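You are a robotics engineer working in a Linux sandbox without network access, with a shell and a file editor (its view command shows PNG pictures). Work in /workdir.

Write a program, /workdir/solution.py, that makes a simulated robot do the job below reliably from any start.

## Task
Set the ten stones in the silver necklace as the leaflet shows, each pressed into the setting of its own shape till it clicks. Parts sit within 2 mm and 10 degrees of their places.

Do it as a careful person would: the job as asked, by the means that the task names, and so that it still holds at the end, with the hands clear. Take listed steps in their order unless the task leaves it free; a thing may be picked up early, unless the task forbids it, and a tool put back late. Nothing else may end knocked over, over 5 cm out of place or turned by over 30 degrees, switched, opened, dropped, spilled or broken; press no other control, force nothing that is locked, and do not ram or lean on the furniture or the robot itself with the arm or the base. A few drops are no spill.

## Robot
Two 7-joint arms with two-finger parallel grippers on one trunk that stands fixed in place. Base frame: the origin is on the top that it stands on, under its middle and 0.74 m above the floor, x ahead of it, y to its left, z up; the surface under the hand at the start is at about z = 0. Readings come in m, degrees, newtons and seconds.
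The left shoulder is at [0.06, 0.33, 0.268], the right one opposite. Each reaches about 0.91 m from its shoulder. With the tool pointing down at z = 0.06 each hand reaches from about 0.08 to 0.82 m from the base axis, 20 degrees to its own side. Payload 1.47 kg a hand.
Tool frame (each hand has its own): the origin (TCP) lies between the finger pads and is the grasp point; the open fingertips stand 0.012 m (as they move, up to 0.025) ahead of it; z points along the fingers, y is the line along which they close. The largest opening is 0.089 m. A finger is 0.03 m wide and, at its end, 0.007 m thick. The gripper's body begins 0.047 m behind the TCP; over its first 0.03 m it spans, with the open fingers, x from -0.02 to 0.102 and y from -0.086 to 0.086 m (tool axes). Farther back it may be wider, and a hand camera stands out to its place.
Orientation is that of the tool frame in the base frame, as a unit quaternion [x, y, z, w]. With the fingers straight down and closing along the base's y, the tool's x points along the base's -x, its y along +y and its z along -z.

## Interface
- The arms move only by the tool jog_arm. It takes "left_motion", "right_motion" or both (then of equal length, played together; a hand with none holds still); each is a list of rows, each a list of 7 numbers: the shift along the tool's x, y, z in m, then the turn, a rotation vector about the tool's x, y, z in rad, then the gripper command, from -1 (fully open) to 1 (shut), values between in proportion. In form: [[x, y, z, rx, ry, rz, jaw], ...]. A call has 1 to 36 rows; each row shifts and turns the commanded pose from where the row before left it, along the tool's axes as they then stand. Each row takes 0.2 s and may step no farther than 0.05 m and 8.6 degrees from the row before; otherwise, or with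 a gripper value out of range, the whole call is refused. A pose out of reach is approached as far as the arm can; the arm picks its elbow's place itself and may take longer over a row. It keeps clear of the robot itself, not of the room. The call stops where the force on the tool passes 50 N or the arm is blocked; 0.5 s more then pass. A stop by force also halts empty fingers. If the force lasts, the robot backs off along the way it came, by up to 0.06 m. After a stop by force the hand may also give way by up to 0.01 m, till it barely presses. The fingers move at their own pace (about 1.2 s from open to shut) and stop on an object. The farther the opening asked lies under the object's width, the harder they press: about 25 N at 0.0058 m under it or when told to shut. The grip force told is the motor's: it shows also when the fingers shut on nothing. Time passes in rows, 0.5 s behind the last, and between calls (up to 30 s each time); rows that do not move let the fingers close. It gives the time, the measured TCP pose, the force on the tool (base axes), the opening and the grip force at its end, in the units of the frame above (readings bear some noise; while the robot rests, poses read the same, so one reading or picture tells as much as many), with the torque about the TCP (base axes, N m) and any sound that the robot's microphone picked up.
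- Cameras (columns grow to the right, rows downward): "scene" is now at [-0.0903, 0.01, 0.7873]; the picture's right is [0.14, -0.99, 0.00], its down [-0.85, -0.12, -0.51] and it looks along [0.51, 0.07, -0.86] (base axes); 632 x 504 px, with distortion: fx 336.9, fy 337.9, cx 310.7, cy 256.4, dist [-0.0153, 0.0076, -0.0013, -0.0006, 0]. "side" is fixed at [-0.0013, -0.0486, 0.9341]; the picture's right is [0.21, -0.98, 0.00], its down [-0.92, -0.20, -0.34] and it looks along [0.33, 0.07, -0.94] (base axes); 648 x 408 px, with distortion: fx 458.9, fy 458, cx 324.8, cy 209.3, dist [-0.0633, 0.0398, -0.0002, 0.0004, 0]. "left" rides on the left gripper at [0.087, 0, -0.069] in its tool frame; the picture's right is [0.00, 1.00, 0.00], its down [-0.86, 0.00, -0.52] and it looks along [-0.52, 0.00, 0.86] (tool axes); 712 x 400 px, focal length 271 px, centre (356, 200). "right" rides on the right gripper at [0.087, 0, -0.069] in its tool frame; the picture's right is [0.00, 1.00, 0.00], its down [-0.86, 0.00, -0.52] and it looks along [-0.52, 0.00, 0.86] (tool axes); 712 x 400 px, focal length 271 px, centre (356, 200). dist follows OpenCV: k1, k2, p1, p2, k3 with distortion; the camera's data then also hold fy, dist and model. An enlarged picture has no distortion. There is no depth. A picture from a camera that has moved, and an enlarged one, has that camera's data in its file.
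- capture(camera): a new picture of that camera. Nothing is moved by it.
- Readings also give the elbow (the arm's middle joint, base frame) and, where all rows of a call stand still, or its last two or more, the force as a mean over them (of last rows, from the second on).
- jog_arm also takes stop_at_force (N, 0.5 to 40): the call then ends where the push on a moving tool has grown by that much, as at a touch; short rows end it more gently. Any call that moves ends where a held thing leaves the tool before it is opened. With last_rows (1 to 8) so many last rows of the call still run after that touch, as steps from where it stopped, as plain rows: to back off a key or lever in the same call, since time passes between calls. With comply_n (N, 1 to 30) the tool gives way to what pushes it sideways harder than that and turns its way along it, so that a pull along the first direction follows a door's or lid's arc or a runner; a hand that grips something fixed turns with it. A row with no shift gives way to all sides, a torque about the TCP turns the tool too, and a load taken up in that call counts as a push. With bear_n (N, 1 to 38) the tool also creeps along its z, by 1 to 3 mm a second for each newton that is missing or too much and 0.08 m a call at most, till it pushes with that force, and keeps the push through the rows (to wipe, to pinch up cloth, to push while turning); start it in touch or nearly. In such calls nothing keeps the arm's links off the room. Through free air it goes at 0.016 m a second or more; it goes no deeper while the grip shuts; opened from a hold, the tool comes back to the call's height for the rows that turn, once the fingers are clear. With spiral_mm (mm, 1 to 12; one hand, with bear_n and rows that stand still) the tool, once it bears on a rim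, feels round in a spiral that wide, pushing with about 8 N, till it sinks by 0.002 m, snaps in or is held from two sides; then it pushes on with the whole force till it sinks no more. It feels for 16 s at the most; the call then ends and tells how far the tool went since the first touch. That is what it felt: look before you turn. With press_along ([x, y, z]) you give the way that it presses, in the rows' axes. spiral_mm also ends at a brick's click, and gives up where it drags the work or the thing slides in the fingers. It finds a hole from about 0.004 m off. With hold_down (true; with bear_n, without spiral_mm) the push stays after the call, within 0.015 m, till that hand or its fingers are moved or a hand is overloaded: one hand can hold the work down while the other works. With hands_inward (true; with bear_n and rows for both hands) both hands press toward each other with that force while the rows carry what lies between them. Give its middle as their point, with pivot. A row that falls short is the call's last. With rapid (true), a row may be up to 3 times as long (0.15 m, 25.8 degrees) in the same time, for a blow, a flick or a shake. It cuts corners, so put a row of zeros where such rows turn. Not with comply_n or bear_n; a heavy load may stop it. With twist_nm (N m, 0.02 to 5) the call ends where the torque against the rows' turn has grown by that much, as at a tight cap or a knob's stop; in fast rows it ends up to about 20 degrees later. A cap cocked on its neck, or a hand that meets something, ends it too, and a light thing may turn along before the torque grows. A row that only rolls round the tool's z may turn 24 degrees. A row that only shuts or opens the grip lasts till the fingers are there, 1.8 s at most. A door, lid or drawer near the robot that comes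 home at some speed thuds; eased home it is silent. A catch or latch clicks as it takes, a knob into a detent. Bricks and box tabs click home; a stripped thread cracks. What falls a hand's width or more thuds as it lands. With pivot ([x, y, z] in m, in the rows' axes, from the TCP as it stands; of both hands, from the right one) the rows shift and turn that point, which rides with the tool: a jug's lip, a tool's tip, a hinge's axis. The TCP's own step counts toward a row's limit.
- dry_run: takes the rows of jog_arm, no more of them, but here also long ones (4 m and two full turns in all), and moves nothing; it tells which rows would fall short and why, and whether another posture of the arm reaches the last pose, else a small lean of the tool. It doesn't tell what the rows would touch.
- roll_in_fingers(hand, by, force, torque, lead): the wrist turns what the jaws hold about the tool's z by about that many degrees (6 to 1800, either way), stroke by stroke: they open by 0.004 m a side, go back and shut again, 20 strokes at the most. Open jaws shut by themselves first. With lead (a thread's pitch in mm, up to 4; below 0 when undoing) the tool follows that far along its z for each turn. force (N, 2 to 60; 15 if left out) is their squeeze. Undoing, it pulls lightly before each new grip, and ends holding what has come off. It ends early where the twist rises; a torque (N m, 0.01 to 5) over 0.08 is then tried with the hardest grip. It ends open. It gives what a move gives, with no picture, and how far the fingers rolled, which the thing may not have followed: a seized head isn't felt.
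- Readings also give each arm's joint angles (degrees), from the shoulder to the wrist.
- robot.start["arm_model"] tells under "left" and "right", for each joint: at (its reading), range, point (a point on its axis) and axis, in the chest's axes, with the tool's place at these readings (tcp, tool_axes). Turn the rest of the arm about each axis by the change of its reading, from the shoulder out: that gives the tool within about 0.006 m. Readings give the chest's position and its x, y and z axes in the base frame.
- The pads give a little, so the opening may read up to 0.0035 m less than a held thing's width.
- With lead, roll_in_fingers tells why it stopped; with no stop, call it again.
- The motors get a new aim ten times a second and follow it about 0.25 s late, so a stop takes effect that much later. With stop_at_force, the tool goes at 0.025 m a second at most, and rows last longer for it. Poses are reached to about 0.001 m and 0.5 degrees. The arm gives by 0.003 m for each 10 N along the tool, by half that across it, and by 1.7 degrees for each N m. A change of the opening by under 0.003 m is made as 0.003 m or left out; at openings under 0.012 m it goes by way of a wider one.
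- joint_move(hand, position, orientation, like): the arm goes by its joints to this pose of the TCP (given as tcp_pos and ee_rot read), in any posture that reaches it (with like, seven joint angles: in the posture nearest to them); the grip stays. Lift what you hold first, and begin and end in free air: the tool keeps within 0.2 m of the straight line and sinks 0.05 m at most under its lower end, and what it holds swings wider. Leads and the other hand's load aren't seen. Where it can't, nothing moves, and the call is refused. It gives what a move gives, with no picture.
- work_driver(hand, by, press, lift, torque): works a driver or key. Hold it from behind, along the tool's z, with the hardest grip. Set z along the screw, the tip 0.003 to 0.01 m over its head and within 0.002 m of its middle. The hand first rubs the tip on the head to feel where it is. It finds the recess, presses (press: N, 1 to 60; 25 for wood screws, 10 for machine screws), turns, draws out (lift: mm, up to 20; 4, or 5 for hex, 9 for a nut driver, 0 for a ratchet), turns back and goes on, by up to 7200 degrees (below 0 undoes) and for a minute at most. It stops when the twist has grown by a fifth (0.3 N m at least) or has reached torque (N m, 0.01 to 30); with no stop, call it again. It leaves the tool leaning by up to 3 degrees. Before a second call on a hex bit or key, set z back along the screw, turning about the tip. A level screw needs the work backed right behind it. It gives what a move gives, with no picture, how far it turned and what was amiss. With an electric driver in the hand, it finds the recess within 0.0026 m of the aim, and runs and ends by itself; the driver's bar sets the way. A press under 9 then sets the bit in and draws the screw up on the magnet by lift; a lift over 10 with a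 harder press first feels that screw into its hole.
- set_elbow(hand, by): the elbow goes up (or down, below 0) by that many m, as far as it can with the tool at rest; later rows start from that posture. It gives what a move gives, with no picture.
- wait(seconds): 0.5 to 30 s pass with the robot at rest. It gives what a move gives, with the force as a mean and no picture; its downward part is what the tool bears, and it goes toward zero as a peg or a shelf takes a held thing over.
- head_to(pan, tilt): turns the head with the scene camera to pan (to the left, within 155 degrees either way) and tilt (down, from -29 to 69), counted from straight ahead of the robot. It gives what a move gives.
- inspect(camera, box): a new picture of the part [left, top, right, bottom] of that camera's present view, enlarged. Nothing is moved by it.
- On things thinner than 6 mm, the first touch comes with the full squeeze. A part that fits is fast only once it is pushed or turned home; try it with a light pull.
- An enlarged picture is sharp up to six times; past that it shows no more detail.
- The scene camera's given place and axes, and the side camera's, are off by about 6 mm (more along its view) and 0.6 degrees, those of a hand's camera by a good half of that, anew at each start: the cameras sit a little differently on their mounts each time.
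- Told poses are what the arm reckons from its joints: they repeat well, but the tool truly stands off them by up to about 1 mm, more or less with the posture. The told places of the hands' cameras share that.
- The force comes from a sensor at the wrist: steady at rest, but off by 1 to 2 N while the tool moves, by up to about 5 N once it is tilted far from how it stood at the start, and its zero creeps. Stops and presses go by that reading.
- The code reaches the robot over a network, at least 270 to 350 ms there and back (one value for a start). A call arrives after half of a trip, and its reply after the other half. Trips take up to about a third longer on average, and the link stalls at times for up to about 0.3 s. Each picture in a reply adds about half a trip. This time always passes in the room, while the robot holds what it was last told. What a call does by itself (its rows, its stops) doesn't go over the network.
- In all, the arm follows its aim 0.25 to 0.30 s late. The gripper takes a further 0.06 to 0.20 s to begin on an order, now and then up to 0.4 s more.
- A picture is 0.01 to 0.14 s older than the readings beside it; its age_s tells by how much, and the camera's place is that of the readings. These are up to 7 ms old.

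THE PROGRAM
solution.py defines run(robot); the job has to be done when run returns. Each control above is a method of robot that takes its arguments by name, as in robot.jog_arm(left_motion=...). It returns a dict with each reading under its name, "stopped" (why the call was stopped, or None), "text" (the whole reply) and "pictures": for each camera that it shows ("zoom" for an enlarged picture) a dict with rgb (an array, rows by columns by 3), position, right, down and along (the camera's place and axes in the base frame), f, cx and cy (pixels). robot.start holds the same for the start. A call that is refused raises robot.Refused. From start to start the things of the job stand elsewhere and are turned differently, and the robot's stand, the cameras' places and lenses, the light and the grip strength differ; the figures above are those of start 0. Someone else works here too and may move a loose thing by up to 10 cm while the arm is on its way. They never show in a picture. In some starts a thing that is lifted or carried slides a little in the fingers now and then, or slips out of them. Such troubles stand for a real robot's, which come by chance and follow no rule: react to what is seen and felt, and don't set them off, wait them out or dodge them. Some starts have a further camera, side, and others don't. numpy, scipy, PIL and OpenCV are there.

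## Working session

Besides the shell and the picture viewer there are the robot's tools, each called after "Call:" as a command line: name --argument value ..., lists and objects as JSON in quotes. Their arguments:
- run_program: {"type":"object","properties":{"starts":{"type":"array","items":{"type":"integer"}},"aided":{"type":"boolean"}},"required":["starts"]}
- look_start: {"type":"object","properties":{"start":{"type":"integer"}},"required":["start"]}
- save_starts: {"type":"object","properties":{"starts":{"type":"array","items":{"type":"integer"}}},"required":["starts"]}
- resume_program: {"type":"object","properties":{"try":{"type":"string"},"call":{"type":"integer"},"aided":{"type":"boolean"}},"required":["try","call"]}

Start 0 reads:
time: 0.0
left_tcp_pos: [0.3872, 0.2537, 0.3329]
left_ee_rot: [0.0, 1.0, 0.0, 0.0]
left_contact_force: [0.0, 0.0, 0.0]
left_wrist_torque: [0.0, 0.0, 0.0]
left_width: 0.0888
left_finger_force: 0.0
left_joint angles: [34.6, -29.2, -16.3, 125.8, -8.0, 82.5, -158.6]
left_elbow: [-0.0131, 0.398, 0.5481]
right_tcp_pos: [0.4413, -0.1425, 0.2881]
right_ee_rot: [0.001, 1.0, 0.001, 0.0]
right_contact_force: [0.0, 0.0, 0.0]
right_wrist_torque: [0.0, 0.0, 0.0]
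right_width: 0.0888
right_finger_force: 0.1
right_joint angles: [83.3, -17.4, -50.6, 117.8, -13.9, 73.8, -141.9]
right_elbow: [0.0941, -0.39, 0.558]
chest position: [0.0, -0.0, 0.268]
chest axes: [[1.0, 0.0004, 0.0], [-0.0004, 1.0, 0.0], [0.0, 0.0, 1.0]]
head pan, tilt: [8.2, 59.3]
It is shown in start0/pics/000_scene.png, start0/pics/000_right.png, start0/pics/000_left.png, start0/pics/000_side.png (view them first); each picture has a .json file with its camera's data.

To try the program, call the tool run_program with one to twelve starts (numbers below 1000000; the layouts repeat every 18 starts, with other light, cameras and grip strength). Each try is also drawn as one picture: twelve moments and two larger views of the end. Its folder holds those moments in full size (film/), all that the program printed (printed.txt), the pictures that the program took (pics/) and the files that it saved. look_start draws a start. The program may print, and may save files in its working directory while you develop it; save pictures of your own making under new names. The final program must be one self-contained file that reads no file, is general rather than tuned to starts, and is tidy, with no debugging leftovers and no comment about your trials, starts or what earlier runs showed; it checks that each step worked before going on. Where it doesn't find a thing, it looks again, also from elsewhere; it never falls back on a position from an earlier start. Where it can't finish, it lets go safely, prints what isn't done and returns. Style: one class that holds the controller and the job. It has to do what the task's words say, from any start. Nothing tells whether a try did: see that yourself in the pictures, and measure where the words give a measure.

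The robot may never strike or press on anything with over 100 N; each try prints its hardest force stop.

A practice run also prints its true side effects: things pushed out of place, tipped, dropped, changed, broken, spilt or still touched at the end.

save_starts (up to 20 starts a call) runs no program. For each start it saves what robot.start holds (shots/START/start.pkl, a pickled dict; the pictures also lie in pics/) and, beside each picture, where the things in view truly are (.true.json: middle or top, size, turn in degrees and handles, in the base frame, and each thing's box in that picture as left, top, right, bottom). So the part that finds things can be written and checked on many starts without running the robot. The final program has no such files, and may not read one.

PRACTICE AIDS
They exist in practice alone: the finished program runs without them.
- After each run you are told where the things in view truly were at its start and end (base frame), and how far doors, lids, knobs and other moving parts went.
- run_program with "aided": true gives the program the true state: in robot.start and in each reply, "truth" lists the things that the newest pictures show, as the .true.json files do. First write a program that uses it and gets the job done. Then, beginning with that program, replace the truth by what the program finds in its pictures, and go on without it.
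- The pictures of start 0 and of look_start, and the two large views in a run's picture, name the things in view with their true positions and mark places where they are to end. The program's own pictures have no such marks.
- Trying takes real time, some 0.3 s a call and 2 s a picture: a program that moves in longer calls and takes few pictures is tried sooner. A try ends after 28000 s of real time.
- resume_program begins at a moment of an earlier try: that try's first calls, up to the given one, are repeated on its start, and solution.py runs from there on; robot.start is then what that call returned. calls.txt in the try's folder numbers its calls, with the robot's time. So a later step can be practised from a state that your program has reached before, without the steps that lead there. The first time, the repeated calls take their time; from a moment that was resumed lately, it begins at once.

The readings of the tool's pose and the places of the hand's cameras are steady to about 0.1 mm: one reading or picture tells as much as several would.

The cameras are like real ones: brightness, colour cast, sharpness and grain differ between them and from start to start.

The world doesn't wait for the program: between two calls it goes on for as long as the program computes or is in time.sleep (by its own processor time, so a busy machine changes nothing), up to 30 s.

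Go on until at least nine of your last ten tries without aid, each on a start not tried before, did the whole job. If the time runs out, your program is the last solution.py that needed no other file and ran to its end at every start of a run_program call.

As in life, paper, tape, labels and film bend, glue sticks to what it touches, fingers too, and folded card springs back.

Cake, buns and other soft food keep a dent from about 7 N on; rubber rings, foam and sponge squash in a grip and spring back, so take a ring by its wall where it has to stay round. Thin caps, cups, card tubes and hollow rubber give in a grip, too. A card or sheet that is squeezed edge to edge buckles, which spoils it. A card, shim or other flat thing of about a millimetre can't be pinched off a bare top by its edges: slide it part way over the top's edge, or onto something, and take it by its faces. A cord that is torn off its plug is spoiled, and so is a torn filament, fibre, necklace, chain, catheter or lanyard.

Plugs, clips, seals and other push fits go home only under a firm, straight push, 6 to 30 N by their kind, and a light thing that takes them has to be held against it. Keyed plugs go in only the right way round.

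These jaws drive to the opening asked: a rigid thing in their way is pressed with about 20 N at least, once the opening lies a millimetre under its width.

```bash
cd /workdir && ls -laR . | head -50 && cat start0/pics/*.json; nproc; free -g; python3 -c "import cv2, scipy, numpy; print(cv2.__version__, scipy.__version__, numpy.__version__)"; python3 --version
```

```text
.:
total 16
drwxr-xr-x  4 agent agent 4096 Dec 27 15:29 .
drwxr-xr-x 22 root  root  4096 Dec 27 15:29 ..
drwxr-xr-x  2 agent agent 4096 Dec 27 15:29 pics
drwxr-xr-x  3 agent agent 4096 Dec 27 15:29 start0

./pics:
total 8
drwxr-xr-x 2 agent agent 4096 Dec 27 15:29 .
drwxr-xr-x 4 agent agent 4096 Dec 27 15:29 ..

./start0:
total 12
drwxr-xr-x 3 agent agent 4096 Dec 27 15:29 .
drwxr-xr-x 4 agent agent 4096 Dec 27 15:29 ..
drwxr-xr-x 2 agent agent 4096 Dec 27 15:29 pics

./start0/pics:
total 1512
drwxr-xr-x 2 agent agent   4096 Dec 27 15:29 .
drwxr-xr-x 3 agent agent   4096 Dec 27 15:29 ..
-rw-r--r-- 1 agent agent    197 Jan  1  1970 000_left.json
-rw-r--r-- 1 agent agent 416683 Jan  1  1970 000_left.png
-rw-r--r-- 1 agent agent    197 Jan  1  1970 000_right.json
-rw-r--r-- 1 agent agent 350965 Jan  1  1970 000_right.png
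-rw-r--r-- 1 agent agent    275 Jan  1  1970 000_scene.json
-rw-r--r-- 1 agent agent 417028 Jan  1  1970 000_scene.png
-rw-r--r-- 1 agent agent    279 Jan  1  1970 000_side.json
-rw-r--r-- 1 agent agent 334991 Jan  1  1970 000_side.png
{"position": [0.2996, 0.2538, 0.4015], "right": [0.0006, 1.0, -0.0002], "down": [0.8564, -0.0004, 0.5163], "along": [0.5163, -0.0005, -0.8564], "f": 270.9, "cx": 356.0, "cy": 200.0, "age_s": 0.045}{"position": [0.3535, -0.1418, 0.3562], "right": [0.0036, 1.0, 0.0005], "down": [0.8562, -0.0033, 0.5166], "along": [0.5166, -0.0014, -0.8562], "f": 270.9, "cx": 356.0, "cy": 200.0, "age_s": 0.046}{"position": [-0.0903, 0.01, 0.7873], "right": [0.1426, -0.9898, 0.0], "down": [-0.8512, -0.1227, -0.5103], "along": [0.5051, 0.0728, -0.86], "f": 336.9, "cx": 310.7, "cy": 256.4, "fy": 337.9, "dist": [-0.0153, 0.0076, -0.0013, -0.0006, 0], "model": "radial", "age_s": 0.032}{"position": [-0.0013, -0.0486, 0.9341], "right": [0.2083, -0.9781, 0.0], "down": [-0.9215, -0.1963, -0.3352], "along": [0.3278, 0.0698, -0.9422], "f": 458.9, "cx": 324.8, "cy": 209.3, "fy": 458.0, "dist": [-0.0633, 0.0398, -0.0002, 0.0004, 0], "model": "radial", "age_s": 0.028}2
               total        used        free      shared  buff/cache   available
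Mem:               3           0           3           0           0           3
Swap:              0           0           0
4.12.0 1.16.1 2.3.5
Python 3.13.15
```

View /workdir/start0/pics/000_scene.png

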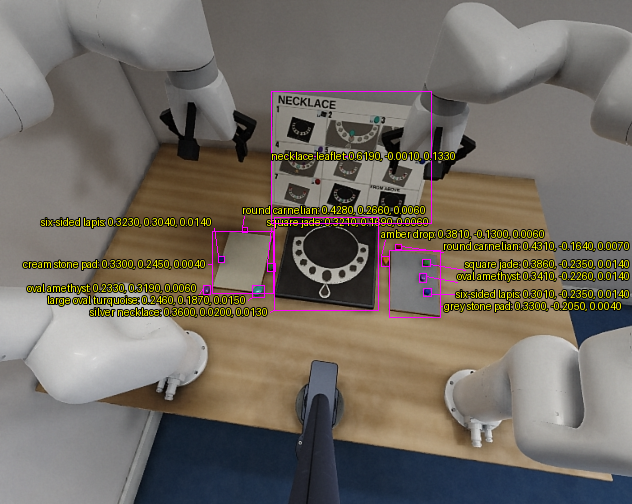

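View /workdir/start0/pics/000_right.png

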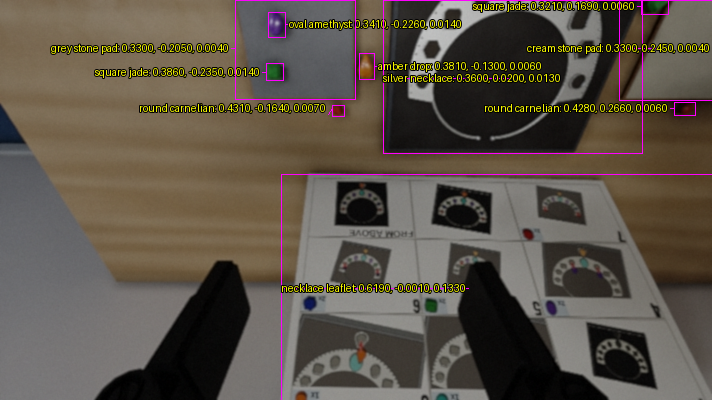

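View /workdir/start0/pics/000_left.png

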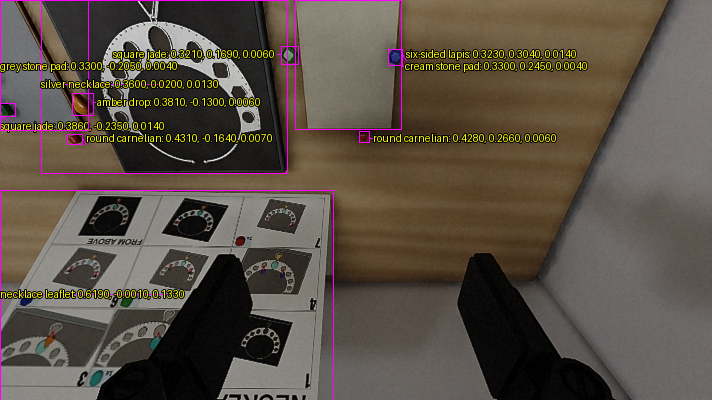

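View /workdir/start0/pics/000_side.png

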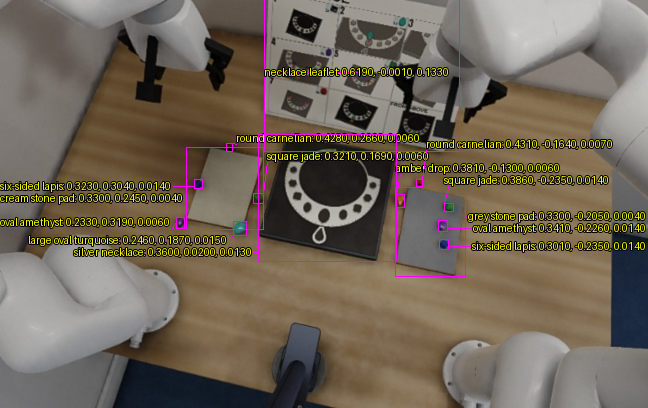

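Call:
save_starts --starts '[0,1,2,3,4,5,6,7,8,9,10,11,12,13,14,15,16,17]'

```text
shots/0: start.pkl, pics/000_scene.true.json, pics/000_right.true.json, pics/000_left.true.json, pics/000_side.true.json
shots/1: start.pkl, pics/000_scene.true.json, pics/000_right.true.json, pics/000_left.true.json, pics/000_side.true.json
shots/2: start.pkl, pics/000_scene.true.json, pics/000_right.true.json, pics/000_left.true.json, pics/000_side.true.json
shots/3: start.pkl, pics/000_scene.true.json, pics/000_right.true.json, pics/000_left.true.json, pics/000_side.true.json
shots/4: start.pkl, pics/000_scene.true.json, pics/000_right.true.json, pics/000_left.true.json, pics/000_side.true.json
shots/5: start.pkl, pics/000_scene.true.json, pics/000_right.true.json, pics/000_left.true.json, pics/000_side.true.json
shots/6: start.pkl, pics/000_scene.true.json, pics/000_right.true.json, pics/000_left.true.json, pics/000_side.true.json
shots/7: start.pkl, pics/000_scene.true.json, pics/000_right.true.json, pics/000_left.true.json, pics/000_side.true.json
shots/8: start.pkl, pics/000_scene.true.json, pics/000_right.true.json, pics/000_left.true.json, pics/000_side.true.json
shots/9: start.pkl, pics/000_scene.true.json, pics/000_right.true.json, pics/000_left.true.json, pics/000_side.true.json
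shots/10: start.pkl, pics/000_scene.true.json, pics/000_right.true.json, pics/000_left.true.json, pics/000_side.true.json
shots/11: start.pkl, pics/000_scene.true.json, pics/000_right.true.json, pics/000_left.true.json, pics/000_side.true.json
shots/12: start.pkl, pics/000_scene.true.json, pics/000_right.true.json, pics/000_left.true.json, pics/000_side.true.json
shots/13: start.pkl, pics/000_scene.true.json, pics/000_right.true.json, pics/000_left.true.json, pics/000_side.true.json
shots/14: start.pkl, pics/000_scene.true.json, pics/000_right.true.json, pics/000_left.true.json, pics/000_side.true.json
shots/15: start.pkl, pics/000_scene.true.json, pics/000_right.true.json, pics/000_left.true.json, pics/000_side.true.json
shots/16: start.pkl, pics/000_scene.true.json, pics/000_right.true.json, pics/000_left.true.json, pics/000_side.true.json
shots/17: start.pkl, pics/000_scene.true.json, pics/000_right.true.json, pics/000_left.true.json, pics/000_side.true.json
```

```bash
cd /workdir && ls shots/0 shots/0/pics && cat shots/0/pics/000_scene.true.json && python3 -c "
import pickle
d=pickle.load(open('shots/0/start.pkl','rb'))
for k,v in d.items():
    if k=='pictures':
        for c,p in v.items(): print(c,{a:(b if a!='rgb' else b.shape) for a,b in p.items()})
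    else: print(k,repr(v))
"
```

```text
shots/0:
pics
start.pkl

shots/0/pics:
000_left.json
000_left.png
000_left.true.json
000_right.json
000_right.png
000_right.true.json
000_scene.json
000_scene.png
000_scene.true.json
000_side.json
000_side.png
000_side.true.json
{"time_s": 0.0, "things": [{"name": "large oval turquoise", "centre": [0.246, 0.187, 0.015], "size": [0.023, 0.031, 0.014], "yaw": -120.0, "tilt": 0, "foot_top_z": [0.008, 0.022], "box": [252, 285, 264, 297]}, {"name": "amber drop", "centre": [0.381, -0.13, 0.006], "size": [0.018, 0.027, 0.013], "yaw": 93.0, "tilt": 0, "foot_top_z": [0.0, 0.013], "box": [381, 256, 389, 266]}, {"name": "oval amethyst", "centre": [0.341, -0.226, 0.014], "size": [0.016, 0.022, 0.012], "yaw": -103.0, "tilt": 0, "foot_top_z": [0.008, 0.02], "box": [419, 273, 426, 282]}, {"name": "oval amethyst", "centre": [0.233, 0.319, 0.006], "size": [0.016, 0.022, 0.012], "yaw": 96.0, "tilt": 0, "foot_top_z": [0.0, 0.012], "box": [203, 285, 210, 294]}, {"name": "square jade", "centre": [0.321, 0.169, 0.006], "size": [0.016, 0.016, 0.011], "yaw": -42.0, "tilt": 0, "foot_top_z": [0.0, 0.011], "box": [267, 263, 275, 271]}, {"name": "square jade", "centre": [0.386, -0.235, 0.014], "size": [0.016, 0.016, 0.011], "yaw": -90.0, "tilt": 0, "foot_top_z": [0.008, 0.019], "box": [422, 259, 430, 266]}, {"name": "six-sided lapis", "centre": [0.301, -0.235, 0.014], "size": [0.018, 0.016, 0.012], "yaw": 82.0, "tilt": 0, "foot_top_z": [0.008, 0.02], "box": [423, 288, 431, 296]}, {"name": "six-sided lapis", "centre": [0.323, 0.304, 0.014], "size": [0.018, 0.016, 0.012], "yaw": 78.0, "tilt": 0, "foot_top_z": [0.008, 0.02], "box": [218, 256, 224, 262]}, {"name": "round carnelian", "centre": [0.428, 0.266, 0.006], "size": [0.014, 0.014, 0.012], "yaw": -73.0, "tilt":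 0, "foot_top_z": [0.0, 0.012], "box": [242, 227, 247, 232]}, {"name": "round carnelian", "centre": [0.431, -0.164, 0.007], "size": [0.014, 0.014, 0.012], "yaw": -79.0, "tilt": 90, "foot_top_z": [-0.002, 0.016], "box": [395, 244, 401, 249]}, {"name": "necklace leaflet", "centre": [0.619, -0.001, 0.133], "size": [0.42, 0.193, 0.265], "yaw": -91.0, "tilt": 0, "foot_top_z": [0.0, 0.265], "box": [271, 91, 431, 223]}, {"name": "grey stone pad", "centre": [0.33, -0.205, 0.004], "size": [0.125, 0.175, 0.008], "yaw": -90.0, "tilt": 0, "foot_top_z": [0.0, 0.008], "box": [389, 250, 440, 317]}, {"name": "silver necklace", "centre": [0.36, 0.02, 0.013], "size": [0.25, 0.245, 0.025], "yaw": -90.0, "tilt": 0, "foot_top_z": [0.0, 0.025], "box": [274, 217, 378, 310]}, {"name": "cream stone pad", "centre": [0.33, 0.245, 0.004], "size": [0.125, 0.175, 0.008], "yaw": -90.0, "tilt": 0, "foot_top_z": [0.0, 0.008], "box": [212, 231, 273, 293]}]}stopped None
text 'time: 0.0\nleft_tcp_pos: [0.3872, 0.2537, 0.3329]\nleft_ee_rot: [0.0, 1.0, 0.0, 0.0]\nleft_contact_force: [0.0, 0.0, 0.0]\nleft_wrist_torque: [0.0, 0.0, 0.0]\nleft_width: 0.0888\nleft_finger_force: 0.0\nleft_joint angles: [34.6, -29.2, -16.3, 125.8, -8.0, 82.5, -158.6]\nleft_elbow: [-0.0131, 0.398, 0.5481]\nright_tcp_pos: [0.4413, -0.1425, 0.2881]\nright_ee_rot: [0.001, 1.0, 0.001, 0.0]\nright_contact_force: [0.0, 0.0, 0.0]\nright_wrist_torque: [0.0, 0.0, 0.0]\nright_width: 0.0888\nright_finger_force: 0.1\nright_joint angles: [83.3, -17.4, -50.6, 117.8, -13.9, 73.8, -141.9]\nright_elbow: [0.0941, -0.39, 0.558]\nchest position: [0.0, -0.0, 0.268]\nchest axes: [[1.0, 0.0004, 0.0], [-0.0004, 1.0, 0.0], [0.0, 0.0, 1.0]]\nhead pan, tilt: [8.2, 59.3]'
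time 0.0
left_tcp_pos [0.3872, 0.2537, 0.3329]
left_ee_rot [0.0, 1.0, 0.0, 0.0]
left_contact_force [0.0, 0.0, 0.0]
left_wrist_torque [0.0, 0.0, 0.0]
left_width 0.0888
left_finger_force 0.0
left_joint angles [34.6, -29.2, -16.3, 125.8, -8.0, 82.5, -158.6]
left_elbow [-0.0131, 0.398, 0.5481]
right_tcp_pos [0.4413, -0.1425, 0.2881]
right_ee_rot [0.001, 1.0, 0.001, 0.0]
right_contact_force [0.0, 0.0, 0.0]
right_wrist_torque [0.0, 0.0, 0.0]
right_width 0.0888
right_finger_force 0.1
right_joint angles [83.3, -17.4, -50.6, 117.8, -13.9, 73.8, -141.9]
right_elbow [0.0941, -0.39, 0.558]
chest position [0.0, -0.0, 0.268]
chest axes [[1.0, 0.0004, 0.0], [-0.0004, 1.0, 0.0], [0.0, 0.0, 1.0]]
head pan, tilt [8.2, 59.3]
scene {'position': array([-0.0903,  0.01  ,  0.7873]), 'right': array([ 0.1426, -0.9898,  0.    ]), 'down': array([-0.8512, -0.1227, -0.5103]), 'along': array([ 0.5051,  0.0728, -0.86  ]), 'f': 336.9, 'cx': 310.7, 'cy': 256.4, 'fy': 337.9, 'dist': array([-0.0153,  0.0076, -0.0013, -0.0006,  0.    ]), 'model': 'radial', 'age_s': 0.032, 'rgb': (504, 632, 3)}
right {'position': array([ 0.3535, -0.1418,  0.3562]), 'right': array([3.6e-03, 1.0e+00, 5.0e-04]), 'down': array([ 0.8562, -0.0033,  0.5166]), 'along': array([ 0.5166, -0.0014, -0.8562]), 'f': 270.9, 'cx': 356.0, 'cy': 200.0, 'age_s': 0.046, 'rgb': (400, 712, 3)}
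left {'position': array([0.2996, 0.2538, 0.4015]), 'right': array([ 6.e-04,  1.e+00, -2.e-04]), 'down': array([ 8.564e-01, -4.000e-04,  5.163e-01]), 'along': array([ 5.163e-01, -5.000e-04, -8.564e-01]), 'f': 270.9, 'cx': 356.0, 'cy': 200.0, 'age_s': 0.045, 'rgb': (400, 712, 3)}
side {'position': array([-0.0013, -0.0486,  0.9341]), 'right': array([ 0.2083, -0.9781,  0.    ]), 'down': array([-0.9215, -0.1963, -0.3352]), 'along': array([ 0.3278,  0.0698, -0.9422]), 'f': 458.9, 'cx': 324.8, 'cy': 209.3, 'fy': 458.0, 'dist': array([-0.0633,  0.0398, -0.0002,  0.0004,  0.    ]), 'model': 'radial', 'age_s': 0.028, 'rgb': (408, 648, 3)}
arm_model {'left': {'at': [34.64, -29.24, -16.31, 125.85, -7.99, 82.49, -158.6], 'range': [[-175.0, 175.0], [-116.0, 118.0], [-175.0, 175.0], [-3.0, 181.0], [-175.0, 175.0], [-95.0, 178.0], [-175.0, 175.0]], 'point': [[0.06, 0.33, 0.0], [0.06, 0.33, 0.0], [-0.0577, 0.4113, 0.2557], [-0.0132, 0.3985, 0.2803], [0.3163, 0.2811, 0.3115], [0.3163, 0.2811, 0.3115], [0.3871, 0.2535, 0.2145]], 'axis': [[0.0, 0.0, -1.0], [0.5684, 0.8227, 0.0], [0.4019, -0.2776, -0.8726], [0.344, 0.9289, -0.1371], [-0.9232, 0.3612, 0.131], [0.3645, 0.9312, 0.0007], [-0.0001, -0.0008, 1.0]], 'slides': [False, False, False, False, False, False, False], 'tcp': [0.3871, 0.2536, 0.0647], 'tool_axes': [[-1.0, -0.0004, -0.0001], [-0.0004, 1.0, 0.0008], [0.0001, 0.0008, -1.0]]}, 'right': {'at': [83.33, -17.4, -50.62, 117.83, -13.86, 73.81, -141.88], 'range': [[-175.0, 175.0], [-116.0, 118.0], [-175.0, 175.0], [-3.0, 181.0], [-175.0, 175.0], [-95.0, 178.0], [-175.0, 175.0]], 'point': [[0.06, -0.33, 0.0], [0.06, -0.33, 0.0], [0.0498, -0.417, 0.2796], [0.0938, -0.3902, 0.2896], [0.3811, -0.1896, 0.2667], [0.3811, -0.1896, 0.2667], [0.4411, -0.1427, 0.1698]], 'axis': [[0.0, 0.0, 1.0],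 [-0.9932, 0.1161, 0.0], [-0.0347, -0.297, 0.9542], [-0.5445, 0.8063, 0.2311], [0.7573, 0.5911, -0.2778], [-0.6151, 0.7885, 0.001], [0.0002, 0.0015, -1.0]], 'slides': [False, False, False, False, False, False, False], 'tcp': [0.4411, -0.1424, 0.02], 'tool_axes': [[-1.0, 0.0028, -0.0002], [0.0028, 1.0, 0.0015], [0.0002, 0.0015, -1.0]]}}
```

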